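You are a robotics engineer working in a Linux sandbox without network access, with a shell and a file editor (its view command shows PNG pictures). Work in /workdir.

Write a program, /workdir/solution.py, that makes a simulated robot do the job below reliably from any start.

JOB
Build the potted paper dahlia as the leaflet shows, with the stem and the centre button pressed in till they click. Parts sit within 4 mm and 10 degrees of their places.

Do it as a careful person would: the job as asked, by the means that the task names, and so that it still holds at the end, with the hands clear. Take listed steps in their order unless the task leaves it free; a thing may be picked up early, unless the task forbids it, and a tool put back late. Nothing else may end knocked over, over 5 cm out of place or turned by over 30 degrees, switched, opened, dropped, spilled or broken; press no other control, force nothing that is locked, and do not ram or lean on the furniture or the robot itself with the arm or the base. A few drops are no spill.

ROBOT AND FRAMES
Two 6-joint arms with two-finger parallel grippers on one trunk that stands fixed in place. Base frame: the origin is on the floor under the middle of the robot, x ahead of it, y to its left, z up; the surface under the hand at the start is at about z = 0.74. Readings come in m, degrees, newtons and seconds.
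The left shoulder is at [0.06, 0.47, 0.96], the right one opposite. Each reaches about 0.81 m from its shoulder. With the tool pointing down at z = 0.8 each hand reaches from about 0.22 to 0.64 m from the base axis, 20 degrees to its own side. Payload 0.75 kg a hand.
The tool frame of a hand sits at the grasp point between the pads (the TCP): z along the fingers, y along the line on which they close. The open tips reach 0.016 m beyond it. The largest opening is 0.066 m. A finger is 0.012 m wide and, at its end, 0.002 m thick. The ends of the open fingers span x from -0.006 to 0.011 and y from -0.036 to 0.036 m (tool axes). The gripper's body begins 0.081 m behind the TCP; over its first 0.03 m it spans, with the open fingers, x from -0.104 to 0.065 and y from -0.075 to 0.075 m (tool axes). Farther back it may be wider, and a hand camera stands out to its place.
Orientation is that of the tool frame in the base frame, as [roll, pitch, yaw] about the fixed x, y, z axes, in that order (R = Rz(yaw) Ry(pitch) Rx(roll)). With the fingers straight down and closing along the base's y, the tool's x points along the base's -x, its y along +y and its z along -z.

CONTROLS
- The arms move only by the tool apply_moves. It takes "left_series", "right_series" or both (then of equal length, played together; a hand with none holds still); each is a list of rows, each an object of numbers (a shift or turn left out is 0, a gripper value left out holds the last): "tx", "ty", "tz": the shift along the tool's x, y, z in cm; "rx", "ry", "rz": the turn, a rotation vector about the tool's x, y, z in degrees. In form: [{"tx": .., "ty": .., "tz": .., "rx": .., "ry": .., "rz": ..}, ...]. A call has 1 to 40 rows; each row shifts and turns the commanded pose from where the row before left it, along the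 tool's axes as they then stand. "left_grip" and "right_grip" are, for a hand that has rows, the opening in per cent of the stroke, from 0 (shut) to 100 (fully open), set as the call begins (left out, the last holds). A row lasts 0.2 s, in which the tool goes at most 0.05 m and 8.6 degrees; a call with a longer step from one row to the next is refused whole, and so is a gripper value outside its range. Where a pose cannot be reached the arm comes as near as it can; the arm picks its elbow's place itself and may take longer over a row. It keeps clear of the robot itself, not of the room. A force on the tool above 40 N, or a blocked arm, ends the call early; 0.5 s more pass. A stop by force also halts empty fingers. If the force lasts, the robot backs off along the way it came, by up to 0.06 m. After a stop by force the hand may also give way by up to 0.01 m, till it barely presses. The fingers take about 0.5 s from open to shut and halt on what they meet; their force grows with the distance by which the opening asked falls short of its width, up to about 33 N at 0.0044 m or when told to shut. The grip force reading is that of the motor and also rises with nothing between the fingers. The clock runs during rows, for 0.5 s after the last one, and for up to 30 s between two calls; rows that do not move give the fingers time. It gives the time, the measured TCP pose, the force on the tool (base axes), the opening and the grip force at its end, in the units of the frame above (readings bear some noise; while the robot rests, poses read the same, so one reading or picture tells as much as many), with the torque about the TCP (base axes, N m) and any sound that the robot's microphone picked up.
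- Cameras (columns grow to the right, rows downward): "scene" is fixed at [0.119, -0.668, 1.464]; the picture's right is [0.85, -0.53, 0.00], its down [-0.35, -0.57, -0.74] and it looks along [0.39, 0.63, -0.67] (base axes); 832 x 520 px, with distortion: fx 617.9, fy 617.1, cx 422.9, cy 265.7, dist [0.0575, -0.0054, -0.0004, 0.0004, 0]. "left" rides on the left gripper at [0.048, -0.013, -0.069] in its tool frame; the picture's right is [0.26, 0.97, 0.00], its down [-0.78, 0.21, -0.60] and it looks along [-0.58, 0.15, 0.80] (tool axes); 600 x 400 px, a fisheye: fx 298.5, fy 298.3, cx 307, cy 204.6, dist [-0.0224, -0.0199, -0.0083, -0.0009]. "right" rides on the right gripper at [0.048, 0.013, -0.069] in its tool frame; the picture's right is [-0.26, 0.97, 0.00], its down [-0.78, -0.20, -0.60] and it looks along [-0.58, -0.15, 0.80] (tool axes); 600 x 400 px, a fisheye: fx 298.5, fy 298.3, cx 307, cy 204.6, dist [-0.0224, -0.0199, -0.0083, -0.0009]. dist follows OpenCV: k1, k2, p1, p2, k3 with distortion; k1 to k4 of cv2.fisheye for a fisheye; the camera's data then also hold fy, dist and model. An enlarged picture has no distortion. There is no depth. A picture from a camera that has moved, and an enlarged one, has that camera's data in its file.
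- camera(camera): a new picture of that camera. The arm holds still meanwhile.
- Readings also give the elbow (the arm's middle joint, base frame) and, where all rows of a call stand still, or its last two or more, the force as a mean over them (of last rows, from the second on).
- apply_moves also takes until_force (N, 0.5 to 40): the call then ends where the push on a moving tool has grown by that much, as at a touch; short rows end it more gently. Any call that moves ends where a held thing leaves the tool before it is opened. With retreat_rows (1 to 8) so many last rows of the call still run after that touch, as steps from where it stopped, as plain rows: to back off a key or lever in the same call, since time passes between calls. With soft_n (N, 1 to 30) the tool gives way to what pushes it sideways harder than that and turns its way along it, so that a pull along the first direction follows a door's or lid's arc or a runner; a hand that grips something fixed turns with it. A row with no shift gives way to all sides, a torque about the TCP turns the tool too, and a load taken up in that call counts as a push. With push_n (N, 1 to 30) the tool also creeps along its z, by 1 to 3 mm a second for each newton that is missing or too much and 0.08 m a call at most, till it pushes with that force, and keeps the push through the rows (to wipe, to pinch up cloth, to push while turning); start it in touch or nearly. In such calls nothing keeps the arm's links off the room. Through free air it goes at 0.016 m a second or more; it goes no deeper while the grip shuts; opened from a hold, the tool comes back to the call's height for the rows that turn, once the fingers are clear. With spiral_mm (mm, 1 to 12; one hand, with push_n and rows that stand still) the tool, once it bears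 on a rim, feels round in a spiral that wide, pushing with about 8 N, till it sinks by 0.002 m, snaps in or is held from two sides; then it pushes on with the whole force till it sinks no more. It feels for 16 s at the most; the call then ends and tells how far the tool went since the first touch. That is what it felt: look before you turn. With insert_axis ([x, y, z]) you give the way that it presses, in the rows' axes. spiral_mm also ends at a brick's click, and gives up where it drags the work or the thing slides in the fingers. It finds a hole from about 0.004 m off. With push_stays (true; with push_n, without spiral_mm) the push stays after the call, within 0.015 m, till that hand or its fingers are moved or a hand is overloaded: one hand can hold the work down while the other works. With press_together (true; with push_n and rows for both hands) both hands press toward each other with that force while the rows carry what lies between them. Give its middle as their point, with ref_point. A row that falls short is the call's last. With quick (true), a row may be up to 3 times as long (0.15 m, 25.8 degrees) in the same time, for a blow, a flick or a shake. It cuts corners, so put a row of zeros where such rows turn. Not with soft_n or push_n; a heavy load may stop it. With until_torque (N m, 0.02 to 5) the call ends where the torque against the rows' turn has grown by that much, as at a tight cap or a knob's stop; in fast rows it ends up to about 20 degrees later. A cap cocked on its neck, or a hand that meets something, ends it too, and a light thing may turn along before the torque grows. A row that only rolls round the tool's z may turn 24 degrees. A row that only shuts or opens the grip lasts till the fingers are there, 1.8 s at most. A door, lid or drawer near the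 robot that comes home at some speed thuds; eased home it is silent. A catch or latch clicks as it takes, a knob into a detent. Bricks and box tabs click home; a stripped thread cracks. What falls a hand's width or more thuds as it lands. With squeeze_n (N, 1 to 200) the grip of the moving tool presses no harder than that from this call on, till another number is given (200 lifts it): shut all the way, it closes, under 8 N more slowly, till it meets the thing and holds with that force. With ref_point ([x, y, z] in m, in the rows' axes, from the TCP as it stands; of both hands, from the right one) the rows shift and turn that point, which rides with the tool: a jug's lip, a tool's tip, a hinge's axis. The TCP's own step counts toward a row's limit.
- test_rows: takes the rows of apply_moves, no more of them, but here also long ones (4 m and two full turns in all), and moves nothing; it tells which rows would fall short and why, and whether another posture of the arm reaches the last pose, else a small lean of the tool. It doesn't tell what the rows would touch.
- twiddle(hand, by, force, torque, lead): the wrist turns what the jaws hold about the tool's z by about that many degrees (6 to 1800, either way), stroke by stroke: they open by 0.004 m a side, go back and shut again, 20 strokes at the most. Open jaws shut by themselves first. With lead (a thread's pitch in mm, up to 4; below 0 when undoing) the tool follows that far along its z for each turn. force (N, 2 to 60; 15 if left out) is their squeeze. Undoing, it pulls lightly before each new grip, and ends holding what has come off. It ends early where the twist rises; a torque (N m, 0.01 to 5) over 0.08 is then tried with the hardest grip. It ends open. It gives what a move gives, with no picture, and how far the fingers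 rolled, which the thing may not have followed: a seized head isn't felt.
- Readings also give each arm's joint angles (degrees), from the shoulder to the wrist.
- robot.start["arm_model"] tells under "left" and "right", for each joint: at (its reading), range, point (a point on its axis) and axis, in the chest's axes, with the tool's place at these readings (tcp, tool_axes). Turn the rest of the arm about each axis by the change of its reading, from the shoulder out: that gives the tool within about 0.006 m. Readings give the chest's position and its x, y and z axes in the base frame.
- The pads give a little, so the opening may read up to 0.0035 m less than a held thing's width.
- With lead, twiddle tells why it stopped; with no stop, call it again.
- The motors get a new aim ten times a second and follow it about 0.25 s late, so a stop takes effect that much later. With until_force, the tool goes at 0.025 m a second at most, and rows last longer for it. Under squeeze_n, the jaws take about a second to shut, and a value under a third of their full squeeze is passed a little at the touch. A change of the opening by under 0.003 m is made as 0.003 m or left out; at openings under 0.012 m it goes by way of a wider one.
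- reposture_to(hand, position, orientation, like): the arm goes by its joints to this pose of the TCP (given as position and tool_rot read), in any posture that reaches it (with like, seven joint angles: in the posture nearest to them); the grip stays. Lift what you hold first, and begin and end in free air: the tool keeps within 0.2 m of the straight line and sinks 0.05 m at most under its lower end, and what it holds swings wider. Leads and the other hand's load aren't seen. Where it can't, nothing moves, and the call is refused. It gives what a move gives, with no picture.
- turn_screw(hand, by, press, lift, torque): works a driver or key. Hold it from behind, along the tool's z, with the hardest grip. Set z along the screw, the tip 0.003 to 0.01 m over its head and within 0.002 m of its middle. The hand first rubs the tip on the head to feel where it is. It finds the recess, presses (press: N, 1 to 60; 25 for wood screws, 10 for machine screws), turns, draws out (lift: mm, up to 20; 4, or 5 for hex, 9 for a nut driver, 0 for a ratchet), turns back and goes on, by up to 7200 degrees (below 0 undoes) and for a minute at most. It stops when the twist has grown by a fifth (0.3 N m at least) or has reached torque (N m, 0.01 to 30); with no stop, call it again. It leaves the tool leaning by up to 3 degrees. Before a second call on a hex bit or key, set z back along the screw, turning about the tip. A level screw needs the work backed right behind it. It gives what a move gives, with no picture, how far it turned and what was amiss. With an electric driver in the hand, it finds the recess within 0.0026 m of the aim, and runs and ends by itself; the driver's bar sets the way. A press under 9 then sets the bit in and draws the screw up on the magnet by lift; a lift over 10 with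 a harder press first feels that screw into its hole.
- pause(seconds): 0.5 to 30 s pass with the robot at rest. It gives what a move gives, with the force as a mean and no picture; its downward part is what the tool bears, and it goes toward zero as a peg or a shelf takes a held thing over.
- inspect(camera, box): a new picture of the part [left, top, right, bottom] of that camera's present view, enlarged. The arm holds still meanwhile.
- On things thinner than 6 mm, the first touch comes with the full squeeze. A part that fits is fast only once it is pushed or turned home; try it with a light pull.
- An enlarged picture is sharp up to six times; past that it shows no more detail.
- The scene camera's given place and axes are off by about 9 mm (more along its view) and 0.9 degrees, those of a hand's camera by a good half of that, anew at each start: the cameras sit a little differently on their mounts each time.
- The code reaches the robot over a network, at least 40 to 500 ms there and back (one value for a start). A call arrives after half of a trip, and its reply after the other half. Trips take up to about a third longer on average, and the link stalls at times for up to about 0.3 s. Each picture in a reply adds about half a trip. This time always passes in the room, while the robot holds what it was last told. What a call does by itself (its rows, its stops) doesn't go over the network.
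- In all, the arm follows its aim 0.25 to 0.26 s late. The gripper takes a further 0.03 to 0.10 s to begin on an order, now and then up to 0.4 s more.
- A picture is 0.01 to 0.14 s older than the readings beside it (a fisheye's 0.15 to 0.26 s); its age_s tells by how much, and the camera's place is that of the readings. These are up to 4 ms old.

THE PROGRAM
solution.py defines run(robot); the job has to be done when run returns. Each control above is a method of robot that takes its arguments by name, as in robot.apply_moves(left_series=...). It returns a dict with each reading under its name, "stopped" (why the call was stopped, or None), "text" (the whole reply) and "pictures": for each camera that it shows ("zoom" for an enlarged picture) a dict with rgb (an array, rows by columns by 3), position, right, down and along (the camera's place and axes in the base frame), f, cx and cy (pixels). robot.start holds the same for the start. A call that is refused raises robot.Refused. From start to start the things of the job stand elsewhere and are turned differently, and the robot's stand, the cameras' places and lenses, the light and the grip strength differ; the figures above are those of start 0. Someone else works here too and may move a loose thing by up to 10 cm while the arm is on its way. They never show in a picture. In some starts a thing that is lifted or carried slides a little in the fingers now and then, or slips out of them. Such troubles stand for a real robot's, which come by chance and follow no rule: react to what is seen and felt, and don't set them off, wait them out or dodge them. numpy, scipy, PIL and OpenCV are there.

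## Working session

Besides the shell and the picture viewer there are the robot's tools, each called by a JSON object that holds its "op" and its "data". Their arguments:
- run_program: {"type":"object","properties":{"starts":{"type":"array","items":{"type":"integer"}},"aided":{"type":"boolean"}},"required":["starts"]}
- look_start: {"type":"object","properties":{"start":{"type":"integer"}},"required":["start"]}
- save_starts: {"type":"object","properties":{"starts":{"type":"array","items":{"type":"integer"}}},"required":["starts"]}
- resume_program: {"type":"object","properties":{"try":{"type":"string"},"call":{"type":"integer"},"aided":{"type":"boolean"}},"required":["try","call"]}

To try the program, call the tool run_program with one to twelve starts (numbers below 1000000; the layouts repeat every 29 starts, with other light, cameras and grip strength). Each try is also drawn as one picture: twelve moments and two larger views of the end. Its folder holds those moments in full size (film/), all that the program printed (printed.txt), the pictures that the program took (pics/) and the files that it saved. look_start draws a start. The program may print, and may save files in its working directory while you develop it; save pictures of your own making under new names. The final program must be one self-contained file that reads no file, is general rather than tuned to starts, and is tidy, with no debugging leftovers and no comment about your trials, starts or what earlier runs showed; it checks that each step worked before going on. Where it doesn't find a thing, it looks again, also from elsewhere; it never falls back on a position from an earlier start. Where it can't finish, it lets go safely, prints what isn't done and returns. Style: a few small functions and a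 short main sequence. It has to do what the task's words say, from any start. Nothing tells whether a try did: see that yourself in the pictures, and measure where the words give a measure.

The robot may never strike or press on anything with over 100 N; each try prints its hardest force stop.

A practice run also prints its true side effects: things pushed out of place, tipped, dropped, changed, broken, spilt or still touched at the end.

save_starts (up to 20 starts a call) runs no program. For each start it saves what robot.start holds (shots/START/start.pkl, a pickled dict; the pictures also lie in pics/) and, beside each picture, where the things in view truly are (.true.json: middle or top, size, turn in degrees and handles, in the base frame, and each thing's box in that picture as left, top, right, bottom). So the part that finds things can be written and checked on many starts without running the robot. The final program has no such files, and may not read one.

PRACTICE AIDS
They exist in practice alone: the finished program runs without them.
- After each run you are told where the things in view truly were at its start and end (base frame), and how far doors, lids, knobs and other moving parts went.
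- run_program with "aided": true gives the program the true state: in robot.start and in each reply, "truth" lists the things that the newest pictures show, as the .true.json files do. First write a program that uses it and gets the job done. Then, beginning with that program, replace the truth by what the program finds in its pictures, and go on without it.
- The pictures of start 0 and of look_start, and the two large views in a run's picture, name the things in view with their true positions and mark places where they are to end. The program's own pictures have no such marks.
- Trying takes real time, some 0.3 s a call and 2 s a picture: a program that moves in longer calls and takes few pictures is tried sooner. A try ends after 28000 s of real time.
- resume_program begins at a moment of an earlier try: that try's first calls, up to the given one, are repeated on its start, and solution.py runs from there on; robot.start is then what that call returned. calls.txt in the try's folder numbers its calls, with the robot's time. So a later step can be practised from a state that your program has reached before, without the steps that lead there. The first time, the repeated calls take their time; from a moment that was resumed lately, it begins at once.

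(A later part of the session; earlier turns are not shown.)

```bash
cd /workdir; f(){ grep -v '^   ' | sed 's/shows/s/; s/through/thr/; s/  */ /g; s/TRUE//' | cut -c1-130; }; for s in 1 11; do echo "-- $s"; grep -m1 -B4 'no way there' runs/032_start$s/out.txt | f; tail -13 runs/032_start$s/calls.txt | head -3 | cut -c1-330; done; for s in 1 7 11 13 15; do echo "-- $s"; grep -E 'seated name (small|calyx|large)|turned' runs/032_start$s/out.txt | f | sed 's/seated name//; s/turn [-0-9.]* //' | awk '!a[substr($0,index($0,"off"))]++' | head -12; done
```

```text
-- 1
2052 parts lost [] built 8 [('peach ring', array([ 508., -122., 752.]), array([-11.48, 27.77, 0. ]))]
2052 === relocate peach ring right 23.93 30 0.8898 [0.26 0.03 0.75] 106 30
2105 194_hover name peach ring s 1.991 off [-0.62 -0.43 -0.32] T  peach [ 500 -125 753] yaw -161.0 tilt 30
2116 gripped 0.0175 [-0.14 0.58 -1.34]
2186 MISHAP it found no way there; nothing moved
1715 2168.7 s apply_moves
1716 2169.5 s reposture_to
1717 2169.6 s camera
-- 11
890 side [504.84 23.75 747. ] [13.27 19.79] -160 17
890 parts lost [] built 5 [('sleeve', array([495.44, 20.33, 747. ]), array([ 30.73, -84.59, 0. ]))]
890 === relocate sleeve right 89.06 30 12.74 [ 0.31 -0.02 0.76] 107.7 30
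936 gripped 0.0198 [-0.29 0.46 0.57]
1010 MISHAP it found no way there; nothing moved
728 990.4 s apply_moves
729 991.3 s reposture_to
730 991.6 s camera
-- 1
562 043_ large leaves off 0.5 T  large [458 22 827] yaw 60.0 tilt 0
737 055_ small leaves off -0.5 T  small [458 22 859] yaw -30.0 tilt 0
1190 111_ calyx off 16.37 T  calyx [458 24 891] yaw 108.0 tilt 0
1221 turned (np.float64(-15.791751638828138), 55) 0.0162 [-0.11 -2.07 -1.17]
1241 113_ calyx off -9.96 T  calyx [459 24 891] yaw 87.0 tilt 0
1272 turned (np.float64(-15.744882977275175), 55) 0.0165 [-1.11 0.92 -1.47]
1291 115_ calyx off 11.17 T  calyx [458 24 891] yaw 105.0 tilt 0
1322 turned (np.float64(-15.710848956921147), 55) 0.0162 [-0.69 -1.97 -0.65]
1342 117_ calyx off -7.086 T  calyx [459 24 891] yaw 91.0 tilt 0
1374 turned (np.float64(-15.717271270318456), 55) 0.0162 [-2.56 0.09 -1.26]
1723 160_ calyx off 6.17 T  calyx [458 24 891] yaw 100.0 tilt 0
1753 turned (np.float64(-15.675115835244505), 55) 0.0165 [-0.79 -2.47 -2.97]
-- 7
1068 067_ large leaves off 17.5 T  large [393 154 827] yaw 62.0 tilt 0
1251 089_ large leaves off 0 T  large [393 154 827] yaw 62.0 tilt 0
-- 11
554 040_ large leaves off -3.5 T  large [454 99 827] yaw 27.0 tilt 0
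743 052_ small leaves off -2 T  small [454 99 859] yaw -65.0 tilt 0
-- 13
760 046_ large leaves off 14.5 T  large [477 74 827] yaw -15.0 tilt 0
928 068_ large leaves off 0.5 T  large [477 74 827] yaw -15.0 tilt 0
1314 103_ small leaves off 0.5 T  small [477 74 859] yaw -105.0 tilt 0
1514 115_ calyx off 5.029 T  calyx [476 73 891] yaw -121.0 tilt 0
1541 turned (np.float64(-72.49523623354725), 55) 0.0164 [-0.26 0.86 -0.77]
1554 117_ calyx off 16.42 T  calyx [475 72 891] yaw -141.0 tilt 0
1581 turned (np.float64(-72.48110773824476), 55) 0.0162 [-0.52 1.38 -0.2 ]
1595 119_ calyx off 7.805 T  calyx [475 73 891] yaw -149.0 tilt 0
1621 turned (np.float64(-72.46697942769873), 55) 0.0164 [-0.31 1.47 -0.52]
1635 121_ calyx off 13.37 T  calyx [475 73 891] yaw -143.0 tilt 0
1662 turned (np.float64(-72.47385535267458), 55) 0.0162 [ 0.12 1.53 -0.04]
1939 148_ calyx off 10.1 T  calyx [475 72 891] yaw -147.0 tilt 0
-- 15
604 046_ large leaves off -4 T  large [492 76 827] yaw -109.0 tilt 0
830 070_ large leaves off 0 T  large [492 76 827] yaw -109.0 tilt 0
1088 085_ small leaves off -1 T  small [492 77 859] yaw -20.0 tilt 0
1772 160_ calyx off -4.619 T  calyx [491 73 891] yaw -146.0 tilt 180
2103 202_ calyx off -5.111 T  calyx [491 73 891] yaw -146.0 tilt 180
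2127 turned (np.float64(-9.856494758937878), 55) 0.0126 [3.11 0.18 5.73]
2140 204_ calyx off -1.623 T  calyx [492 75 891] yaw -146.0 tilt 180
2599 turned (np.float64(-12.85072086458193), 30) 0.0174 [ 0.5 -0.9 -2.11]
2716 turned (np.float64(-12.844951225082049), 30) 0.0165 [0.08 0.31 0.22]
```

```bash
cd /workdir && wc -l src/*.py && cat src/00_head.py src/05_kit.py src/10_geometry.py
```

```text
   15 src/00_head.py
   34 src/05_kit.py
   99 src/10_geometry.py
   67 src/20_view.py
  148 src/30_find.py
  101 src/35_fine.py
   96 src/37_fallen.py
  187 src/40_arm.py
   60 src/50_calibrate.py
   90 src/60_plan.py
  254 src/70_bench.py
  386 src/80_steps.py
   52 src/90_main.py
 1589 total
"""Builds the potted paper dahlia.

Each hand works with its camera on top, so that it looks straight down past the fingertips.
The arms first calibrate themselves on the parts that lie on the table. Then the stem is planted,
the rings are taken by their hubs and threaded on in the leaflet's order and turn, and the button
is pressed on. Lengths are in metres and angles in degrees.
"""
from collections import Counter, namedtuple
from itertools import product

import cv2
import numpy as np
from scipy.optimize import least_squares
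from scipy.spatial.transform import Rotation

# ---------------------------------------------------------------- the kit

TABLE = 0.74
PLASTER, SOIL = TABLE + 0.047, TABLE + 0.05  # the top of the pot's filling, and where the first layer rests
STEM_RADIUS, STEM_FLAT, STEM_LENGTH, STEM_DEPTH = 0.00395, 0.00243, 0.221, 0.0315
STEM_TOP = PLASTER + STEM_LENGTH - STEM_DEPTH
BORE, BORE_MOUTH, POT_MOUTH = 0.0044, 0.005, 0.0059  # radii

# length, width: outline seen from above; rim: its height; hub: radius; pinch: height to grip at;
# tips: how many leaves or petals; turn: of a tip against the large leaves, as in the leaflet
Part = namedtuple("Part", "colour length width rim hub height pinch tips turn", defaults=(0, 0.0))
PARTS = {
    "pot": Part("white", 0.080, 0.080, 0.047, POT_MOUTH, 0.047, 0.0),
    "felt disc": Part("grey", 0.054, 0.054, 0.0055, 0.0268, 0.011, 0.002),
    "sleeve": Part("green", 0.012, 0.013, 0.010, 0.007, 0.020, 0.007),
    "large leaves": Part("green", 0.152, 0.039, 0.007, 0.008, 0.012, 0.004, 2, 0.0),
    "small leaves": Part("green", 0.109, 0.029, 0.007, 0.008, 0.012, 0.004, 2, 90.0),
    "calyx": Part("green", 0.044, 0.046, 0.007, 0.009, 0.012, 0.004, 5, 0.0),
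    "crimson ring": Part("pink", 0.121, 0.120, 0.009, 0.009, 0.010, 0.002, 12, 0.0),
    "dark pink ring": Part("pink", 0.106, 0.104, 0.011, 0.009, 0.010, 0.0025, 12, 15.0),
    "rose pink ring": Part("pink", 0.092, 0.088, 0.014, 0.009, 0.010, 0.003, 10, 0.0),
    "coral ring": Part("coral", 0.078, 0.076, 0.015, 0.009, 0.010, 0.003, 10, 18.0),
    "peach ring": Part("peach", 0.064, 0.062, 0.016, 0.009, 0.010, 0.0035, 8, 0.0),
    "cream ring": Part("cream", 0.050, 0.048, 0.016, 0.009, 0.010, 0.004, 8, 22.5),
    "stamen ring": Part("yellow", 0.022, 0.025, 0.007, 0.0109, 0.009, 0.0015),
    "button": Part("brown", 0.015, 0.016, 0.009, 0.009, 0.018, 0.006),
}
ORDER = ["felt disc", "sleeve", "large leaves", "sleeve", "small leaves", "sleeve", "calyx", "crimson ring", "dark pink ring",
         "rose pink ring", "coral ring", "peach ring", "cream ring", "stamen ring", "button"]
# the hubs' tones relative to the table's
TONES = {"felt disc": (0.0, -0.11, -0.9), "crimson ring": (1.0, -0.72, -1.2), "dark pink ring": (0.7, -0.58, -0.63),
         "rose pink ring": (0.38, -0.38, -0.27), "coral ring": (0.25, -0.05, -0.1), "peach ring": (0.06, -0.04, 0.12),
         "cream ring": (-0.06, -0.1, 0.1), "stamen ring": (0.07, 1.17, 0.0), "button": (0.22, 0.08, -0.8),
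         **{name: (-0.3, 0.28, -0.4) for name, part in PARTS.items() if part.colour == "green"}}
# ---------------------------------------------------------------- geometry

SIDE = {"left": -1.0, "right": 1.0}
UPPER_ARM, ELBOW_OFFSET, FOREARM, HAND = 0.3, 0.06, 0.2996, 0.1997
JOINT_LOW = np.array([-175, -104, 14, -175, 2, -175])
JOINT_HIGH = np.array([175, 71, 178, 175, 126, 175])
SLACK = np.array([5, 1.7, 10, 45, 14, 4])  # what a plan leaves free of these ranges
UP = np.array([0.0, 0.0, 1.0])
LEVEL = np.eye(3)


def frame(position=(0, 0, 0), rotation=None):
    pose = np.eye(4)
    pose[:3, 3] = position
    if rotation is not None:
        pose[:3, :3] = rotation
    return pose


def turn(vector):
    return Rotation.from_rotvec(vector, degrees=True).as_matrix()


def turn_of(rotation):
    return Rotation.from_matrix(rotation).as_rotvec(degrees=True)


def about_y(angle):
    c, s = np.cos(np.radians(angle)), np.sin(np.radians(angle))
    return np.array([[c, 0, s], [0, 1, 0], [-s, 0, c]])


def about_z(angle):
    c, s = np.cos(np.radians(angle)), np.sin(np.radians(angle))
    return np.array([[c, -s, 0], [s, c, 0], [0, 0, 1]])


def apply(pose, points):
    return np.asarray(points) @ pose[:3, :3].T + pose[:3, 3]


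def raised(pose, height):
    return frame(height * UP) @ pose


def unit(vector):
    return vector / np.linalg.norm(vector, axis=-1, keepdims=True)


def bearing(vector):
    return np.degrees(np.arctan2(vector[1], vector[0]))


def heading(angle):
    angle = np.radians(angle)
    return np.stack([np.cos(angle), np.sin(angle), 0 * angle], -1)


def wrap(angle, period=360.0):
    return (angle + period / 2) % period - period / 2


def apart(a, b):
    """Distance in plan view."""
    return np.linalg.norm(np.atleast_1d(a)[..., :2] - np.atleast_1d(b)[..., :2], axis=-1)


def hand_rotation(azimuth, tilt):
    """Fingers lean from straight down toward the azimuth and close level; the camera is on top."""
    return about_z(azimuth) @ about_y(180 - tilt) @ about_z(180)


def shoulder(hand):
    return np.array([0.06, -0.47 * SIDE[hand], 0.96])


def forward(hand, q):
    """Tool pose and elbow position of the nominal arm."""
    side = SIDE[hand]
    upper = about_z(side * q[0]) @ about_y(q[1])
    elbow = shoulder(hand) + upper @ (ELBOW_OFFSET, 0, UPPER_ARM)
    fore = upper @ about_y(q[2])
    tool = fore @ about_z(side * q[3]) @ about_y(q[4]) @ about_z(side * q[5])
    return frame(elbow + fore[:, 2] * FOREARM + tool[:, 2] * HAND, tool), elbow


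def inverse(hand, pose):
    """Joint angles of the nominal arm for a tool pose; the elbow is straight if that is too far."""
    side = SIDE[hand]
    wrist = pose[:3, 3] - pose[:3, 2] * HAND - shoulder(hand)
    upper, skew = np.hypot(UPPER_ARM, ELBOW_OFFSET), np.arctan2(ELBOW_OFFSET, UPPER_ARM)
    cosine = np.clip((wrist @ wrist - upper ** 2 - FOREARM ** 2) / (2 * upper * FOREARM), -1, 1)
    bend = np.arccos(cosine)
    lean = np.arctan2(np.hypot(*wrist[:2]), wrist[2]) - np.arctan2(FOREARM * np.sin(bend), upper + FOREARM * cosine)
    m = (about_z(bearing(wrist)) @ about_y(np.degrees(lean + bend))).T @ pose[:3, :3]
    return np.array([side * bearing(wrist), np.degrees(lean - skew), np.degrees(bend + skew), side * bearing(m[:, 2]),
                     np.degrees(np.arccos(np.clip(m[2, 2], -1, 1))), side * bearing((-m[2, 0], m[2, 1]))])
```

```bash
cd /workdir && cat src/40_arm.py src/60_plan.py
```

```text
# ---------------------------------------------------------------- the arms

PINCH = np.array([-0.002, 0.0, 0.016])  # the fingertips' lowest corner, in tool axes
FULL_OPENING = 0.066
TRAVEL = 1.025  # the height for long moves
SAG = np.array([0.0, 0.95, 0.55, 0.0, 0.1, 0.0])  # how far the joints usually hang from their aims
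FRICTION = np.array([0.15, 0.65, 0.45, 0.2, 0.25, 0.3])  # and how far they trail them on top of that
SOFTNESS = np.degrees(1 / np.array([100, 350, 305, 53, 90, 50]))  # degrees that they give for a newton metre


class Mishap(Exception):
    """A step did not work out."""


class Arm:
    """One arm with its calibration. Its poses are true poses of the tool's axes at the pinch point."""

    reply = None  # the newest readings, which hold both arms

    def __init__(self, robot, hand):
        self.robot, self.hand = robot, hand
        self.offsets, self.base, self.mount = np.zeros(6), np.eye(4), np.eye(4)
        Arm.reply = robot.start
        self.aim, self.lag, self.drift = self.joints, SAG, np.zeros(3)
        self.focus = np.zeros(3)  # the point, in the hand's axes, that short moves steer
        self.origin = None  # the pose in which it took what it holds
        self.snaps = 0
        self.camera = np.linalg.inv(self.read_pose) @ View(robot.start["pictures"][hand]).pose

    def reading(self, name):
        return self.reply[f"{self.hand}_{name}"]

    @property
    def read_pose(self):
        return frame(self.reading("position"), Rotation.from_euler("xyz", self.reading("tool_rot"), degrees=True).as_matrix())

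    @property
    def joints(self):
        return inverse(self.hand, self.read_pose)

    @property
    def pose(self):
        return self.pose_at(self.joints)

    def pose_at(self, joints):
        return self.base @ forward(self.hand, joints + self.offsets)[0] @ frame(PINCH)

    def camera_at(self, joints):
        return self.pose_at(joints) @ frame(-PINCH) @ self.mount @ self.camera

    def joints_for(self, pose):
        return inverse(self.hand, np.linalg.inv(self.base) @ pose @ frame(-PINCH)) - self.offsets

    def solve(self, pose, slack):
        """Joint readings for a pose; None if it is out of reach or within the slack of a joint's end."""
        joints = self.joints_for(pose)
        return joints if np.all((joints > JOINT_LOW + slack) & (joints < JOINT_HIGH - slack)) else None

    def reach(self, pose):
        """Joint readings for a pose, or for one close by if it is just out of reach."""
        joints = np.clip(self.joints_for(pose), JOINT_LOW + 1.5, JOINT_HIGH - 0.5)
        if np.linalg.norm((self.pose_at(joints) - pose)[:3, 3]) > 0.03:
            raise Mishap(f"the {self.hand} arm does not reach there")
        return joints

    def above(self, pose, height):
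        """The pose so much higher, with the hand leaning outward as far as it takes to keep the elbow bent."""
        for lean in np.arange(0, max(1, 53 - np.degrees(np.arccos(-pose[2, 2]))), 3):
            higher = frame(pose[:3, 3] + height * UP, turn(lean * unit(np.cross(pose[:3, 2], UP))) @ pose[:3, :3])
            if self.joints_for(higher)[2] > 21 + 50 * height:
                break
        return higher

    def play(self, aims, **options):
        """Sends the arm through joint aims, a row for each."""
        poses = [forward(self.hand, joints)[0] for joints in [self.aim, *aims]]
        steps = [np.linalg.inv(a) @ b for a, b in zip(poses, poses[1:])]
        rows = [dict(zip(("tx", "ty", "tz", "rx", "ry", "rz"), np.r_[100 * s[:3, 3], turn_of(s[:3, :3])].tolist())) for s in steps]
        self.aim = aims[-1]
        for first in range(0, len(rows), 40):
            Arm.reply = self.robot.apply_moves(**{f"{self.hand}_series": rows[first:first + 40]}, **options)
            dbg_reply(self)
            self.snaps += "snap" in str(self.reply.get("heard"))
            if self.reply["stopped"]:
                self.reset(self.joints)
                raise Mishap(f"the {self.hand} arm was stopped")

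    def path(self, joints, stride):
        """Aims on the way to a posture: straight in joint space, but with the shoulder keeping the hand from sinking."""
        for count in range(1, 200):
            aims = np.linspace(self.aim, joints, count + 1)
            places = np.array([forward(self.hand, q)[0][:3, 3] for q in aims])
            sinking = np.linspace(places[0, 2], places[-1, 2], count + 1) - places[:, 2]
            aims[:, 1] -= np.degrees(np.maximum(sinking, 0) / apart(places, shoulder(self.hand)))
            poses = [forward(self.hand, q)[0] for q in aims]
            if all(np.linalg.norm((b - a)[:3, 3]) < stride and np.trace(a[:3, :3].T @ b[:3, :3]) > 2.98 for a, b in zip(poses, poses[1:])):
                return aims[1:]

    def reset(self, joints):
        """Goes to a posture by the robot's own means, after which the commanded pose is known again."""
        self.aim, self.lag, self.drift = joints - SAG, SAG, np.zeros(3)
        pose = forward(self.hand, self.aim)[0]
        angles = Rotation.from_matrix(pose[:3, :3]).as_euler("xyz", degrees=True)
        Arm.reply = self.robot.reposture_to(hand=self.hand, position=pose[:3, 3].tolist(), orientation=angles.tolist(),
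                                            like=np.insert(self.aim, 2, 0.0).tolist())

    def swing(self, pose):
        """A long move through free air, slower with something in the hand."""
        joints = self.reach(pose)
        self.play([*self.path(joints - SAG, 0.045 if self.origin is None else 0.02), joints - SAG])
        self.reset(joints)

    def step(self, pose, push=0.0, shake=False):
        """A short move, with a downward push in newtons, that allows for the drift seen so far and learns from its miss.
        A shake of the wrist at its end brings the arm closer to its aim."""
        joints = self.reach(frame(-self.drift) @ pose)
        levers = np.array([(self.pose_at(joints + nudge) - self.pose_at(joints))[2, 3] for nudge in 0.01 * np.eye(6)]) / np.radians(0.01)
        aims = self.path(joints - self.lag - push * levers * SOFTNESS, 0.02)
        self.play([*aims[:-1], *(aims[-1] + (0, 0, 0, 0, 0, roll) for roll in ((1.3, -1.3, 0) if shake else (0,)))])
        self.drift = self.drift + 0.3 * self.miss(pose)
        dbg_step(self, pose)

    def miss(self, pose):
        return apply(self.pose - pose, self.focus)

    def lead(self, start, end):
        """Has the aims run ahead of the joints by their friction, for moves in this direction."""
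        self.lag = SAG - FRICTION * np.clip((self.reach(end) - self.reach(start)) / 0.3, -1, 1)

    def lower(self, pose, shake=False):
        """Comes straight down on a pose in ever shorter steps, unless it is held up; gives the miss."""
        height = (self.pose - pose)[2, 3]
        self.lead(raised(pose, 0.02), pose)
        while height > 0:
            height -= height if height < 0.0025 else np.clip(0.33 * height, 0.0017, 0.06)
            self.step(self.above(pose, height), shake=shake and height < 0.05)
            if (self.pose - pose)[2, 3] > height + 0.014:
                break
        return self.miss(pose)

    def lift(self, pose, height):
        """Goes straight up from a pose, slowly at first."""
        self.lead(pose, raised(pose, 0.02))
        self.drift[2] = min(self.drift[2], 0.002)
        for rise in (0.004, 0.01, 0.02, 0.04, 0.08, 0.14, 0.2):
            if (self.pose - pose)[2, 3] < rise < 0.8 * height:
                self.step(self.above(pose, rise))
        self.step(self.above(pose, height))

    def press(self, travel):
        """Pushes straight down, harder and harder, until something snaps or the hand has sunk that far."""
        start, snaps = self.pose, self.snaps
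        for push in np.arange(1.5, 29, 1.5):
            self.step(raised(start, (self.pose - start)[2, 3]), push)
            if self.snaps > snaps or (start - self.pose)[2, 3] > travel:
                break
        self.drift[2] = 0.0
        self.step(raised(start, (self.pose - start)[2, 3]))

    def grip(self, opening, **options):
        self.play([self.aim] * 2, **{f"{self.hand}_grip": min(100.0, 100 * opening / FULL_OPENING)}, **options)

    def release(self, opening):
        """Opens the fingers and goes straight up."""
        pose, self.origin, self.focus = self.pose, None, np.zeros(3)
        self.grip(opening)
        self.lift(pose, TRAVEL - pose[2, 3])

    def joints_in(self, picture):
        return inverse(self.hand, View(picture).pose @ np.linalg.inv(self.camera))

    def view_of(self, picture):
        joints = self.joints_in(picture)
        return View(picture, self.camera_at(joints), self.pose_at(joints))

    def look(self):
        return self.view_of(self.robot.camera(camera=self.hand)["pictures"][self.hand])

    def zoom(self, point, reach):
        """An enlarged picture of the surroundings of a point."""
        view = View(self.robot.start["pictures"][self.hand], self.camera_at(self.joints))
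        half = np.clip(reach / np.linalg.norm(point - view.eye) * view.focal[0], 50, 190)
        middle = np.clip(view.project(point), half, np.array(view.rgb.shape[1::-1]) - half)
        box = np.r_[middle - half, middle + half].round().astype(int).tolist()
        return self.view_of(self.robot.inspect(camera=self.hand, box=box)["pictures"]["zoom"])


# ---------------------------------------------------------------- room for the hand

# the hand as balls (x, y, z, radius) in tool axes: fingers, body, wrist and the two cameras
HAND_BALLS = np.array([(0, y * 0.024, -0.02, 0.014) for y in (-1, 1)] + [(0, y * 0.032, -0.055, 0.022) for y in (-1, 1)]
                      + [(0, y * 0.025, -0.1, 0.029) for y in (-2, -1, 0, 1, 2)] + [(0, 0, -0.15, 0.042), (0, 0, -0.2, 0.042)]
                      + [(-0.05, 0, -0.115, 0.024), (-0.09, -0.01, -0.117, 0.025), (-0.09, 0.01, -0.117, 0.025), (0.05, 0, -0.08, 0.027)])
DECK_FRONT, DECK_TOP = 0.181, 0.836  # the robot's own deck, which it keeps clear of
SKEWS = [sign * skew for skew in range(5, 93, 3) for sign in (1, -1)]
TIGHT = 10.0  # the strain of a stance in which the hand may brush something
Stance = namedtuple("Stance", "strain arm azimuth tilt lean")  # the angles are taken in the axes of a leaning part


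def clearance(arm, joints, columns):
    """How far hand and forearm stay from upright columns (x, y, radius, top) when they come down to a posture."""
    read, elbow = forward(arm.hand, joints)
    balls = apply(read, HAND_BALLS[:, :3])
    if np.any(np.hypot(np.maximum(balls[:, 0] - DECK_FRONT, 0), np.maximum(balls[:, 2] - DECK_TOP, 0)) < HAND_BALLS[:, 3]):
        return -1.0
    points = apply(arm.pose_at(joints), HAND_BALLS[:, :3] - PINCH)
    if np.any(points[4:, 2] - HAND_BALLS[4:, 3] < TABLE + 0.003):
        return -1.0
    points = np.vstack([points, np.linspace(points[10], elbow, 7)[1:]])
    beside = np.maximum(apart(points[:, None], columns[:, :3]) - columns[:, 2], 0)
    above = np.maximum(points[:, 2:] - columns[:, 3], 0)
    return np.min(np.hypot(beside, above) - np.r_[HAND_BALLS[:, 3], [0.042] * 6][:, None])


def at_travel(arm, pose):
    return arm.above(pose, TRAVEL - pose[2, 3])


def strain(arm, pose, columns, slack=SLACK):
    """How awkward it is to come straight down to a pose; infinite if the arm can't or has no room."""
    low, high = arm.solve(pose, slack), arm.solve(raised(pose, 0.05 if pose[2, 3] < SOIL + 0.1 else 1.01 - pose[2, 3]), slack)
    room = -1.0 if low is None or high is None else clearance(arm, low, columns)
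    top = arm.solve(at_travel(arm, pose), 0.7 * slack + (0, 0, 35 * (TRAVEL - pose[2, 3]), 0, 0, 0)) if room > -0.003 else None
    if top is None or abs(low - top).max() > 100:
        return np.inf
    tight = TIGHT + (0.007 - room) * 600 if room < 0.007 else max(0, 0.025 - room) * 60
    return tight + max(0, 45 - min(low[2], high[2])) / 25 + max(0, 35 - min(low[4], high[4])) / 20


def stances(arms, point, tilts, columns, lean=LEVEL):
    """The ways in which a hand can come straight down to a point, best first."""
    found = []
    for arm, tilt, skew in product(arms, tilts, SKEWS):
        stance = Stance(abs(abs(skew) - 28) / 80 + abs(abs(tilt) - 30) / 15, arm, bearing(point - shoulder(arm.hand)) + skew, tilt, lean)
        roll = abs(posed(stance, point)[2, 1])
        awkward = 3 * roll + strain(arm, posed(stance, point), columns) if roll < (0.1 if tilt < 0 else 0.6) else np.inf
        if awkward < np.inf:
            found.append(stance._replace(strain=stance.strain + awkward))
    return sorted(found, key=lambda stance: stance.strain)


def posed(stance, point):
    return frame(point, stance.lean @ hand_rotation(stance.azimuth, stance.tilt))


def skew_side(stance, point):
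    """The wrist has to roll nearly a full turn to get from one side to the other."""
    return wrap(stance.azimuth - bearing(point - shoulder(stance.arm.hand))) > 0


def pinch_point(thing):
    if lying(thing):
        return np.r_[(middle_of(thing) + 0.002 * thing.lean[:, 2])[:2], TABLE + 0.004]
    return thing.position - (PARTS[thing.name].height - PARTS[thing.name].pinch) * thing.lean[:, 2]


def period(part):
    """Turns by this much look alike, since the leaves, which count as the zero, are alike after half a turn."""
    return 360 / np.lcm(part.tips, 2)


def last_layer(name):
    return len(ORDER) - 1 - ORDER[::-1].index(name)


def overlap(columns, others, margin):
    return np.any(apart(columns[:, None], others) < columns[:, 2:3] + others[:, 2] + margin)


def footprint(thing):
    """A part as upright columns."""
    part = PARTS[thing.name]
    spots = np.linspace(-0.5, 0.5, 7) * (part.length - part.width) if part.tips == 2 else [0.0]
    return np.array([[*(middle_of(thing) + spot * heading(thing.turn))[:2], part.width / 2 + 0.003, thing.position[2] + max(0, part.rim - part.height)]
                     for spot in spots])
```

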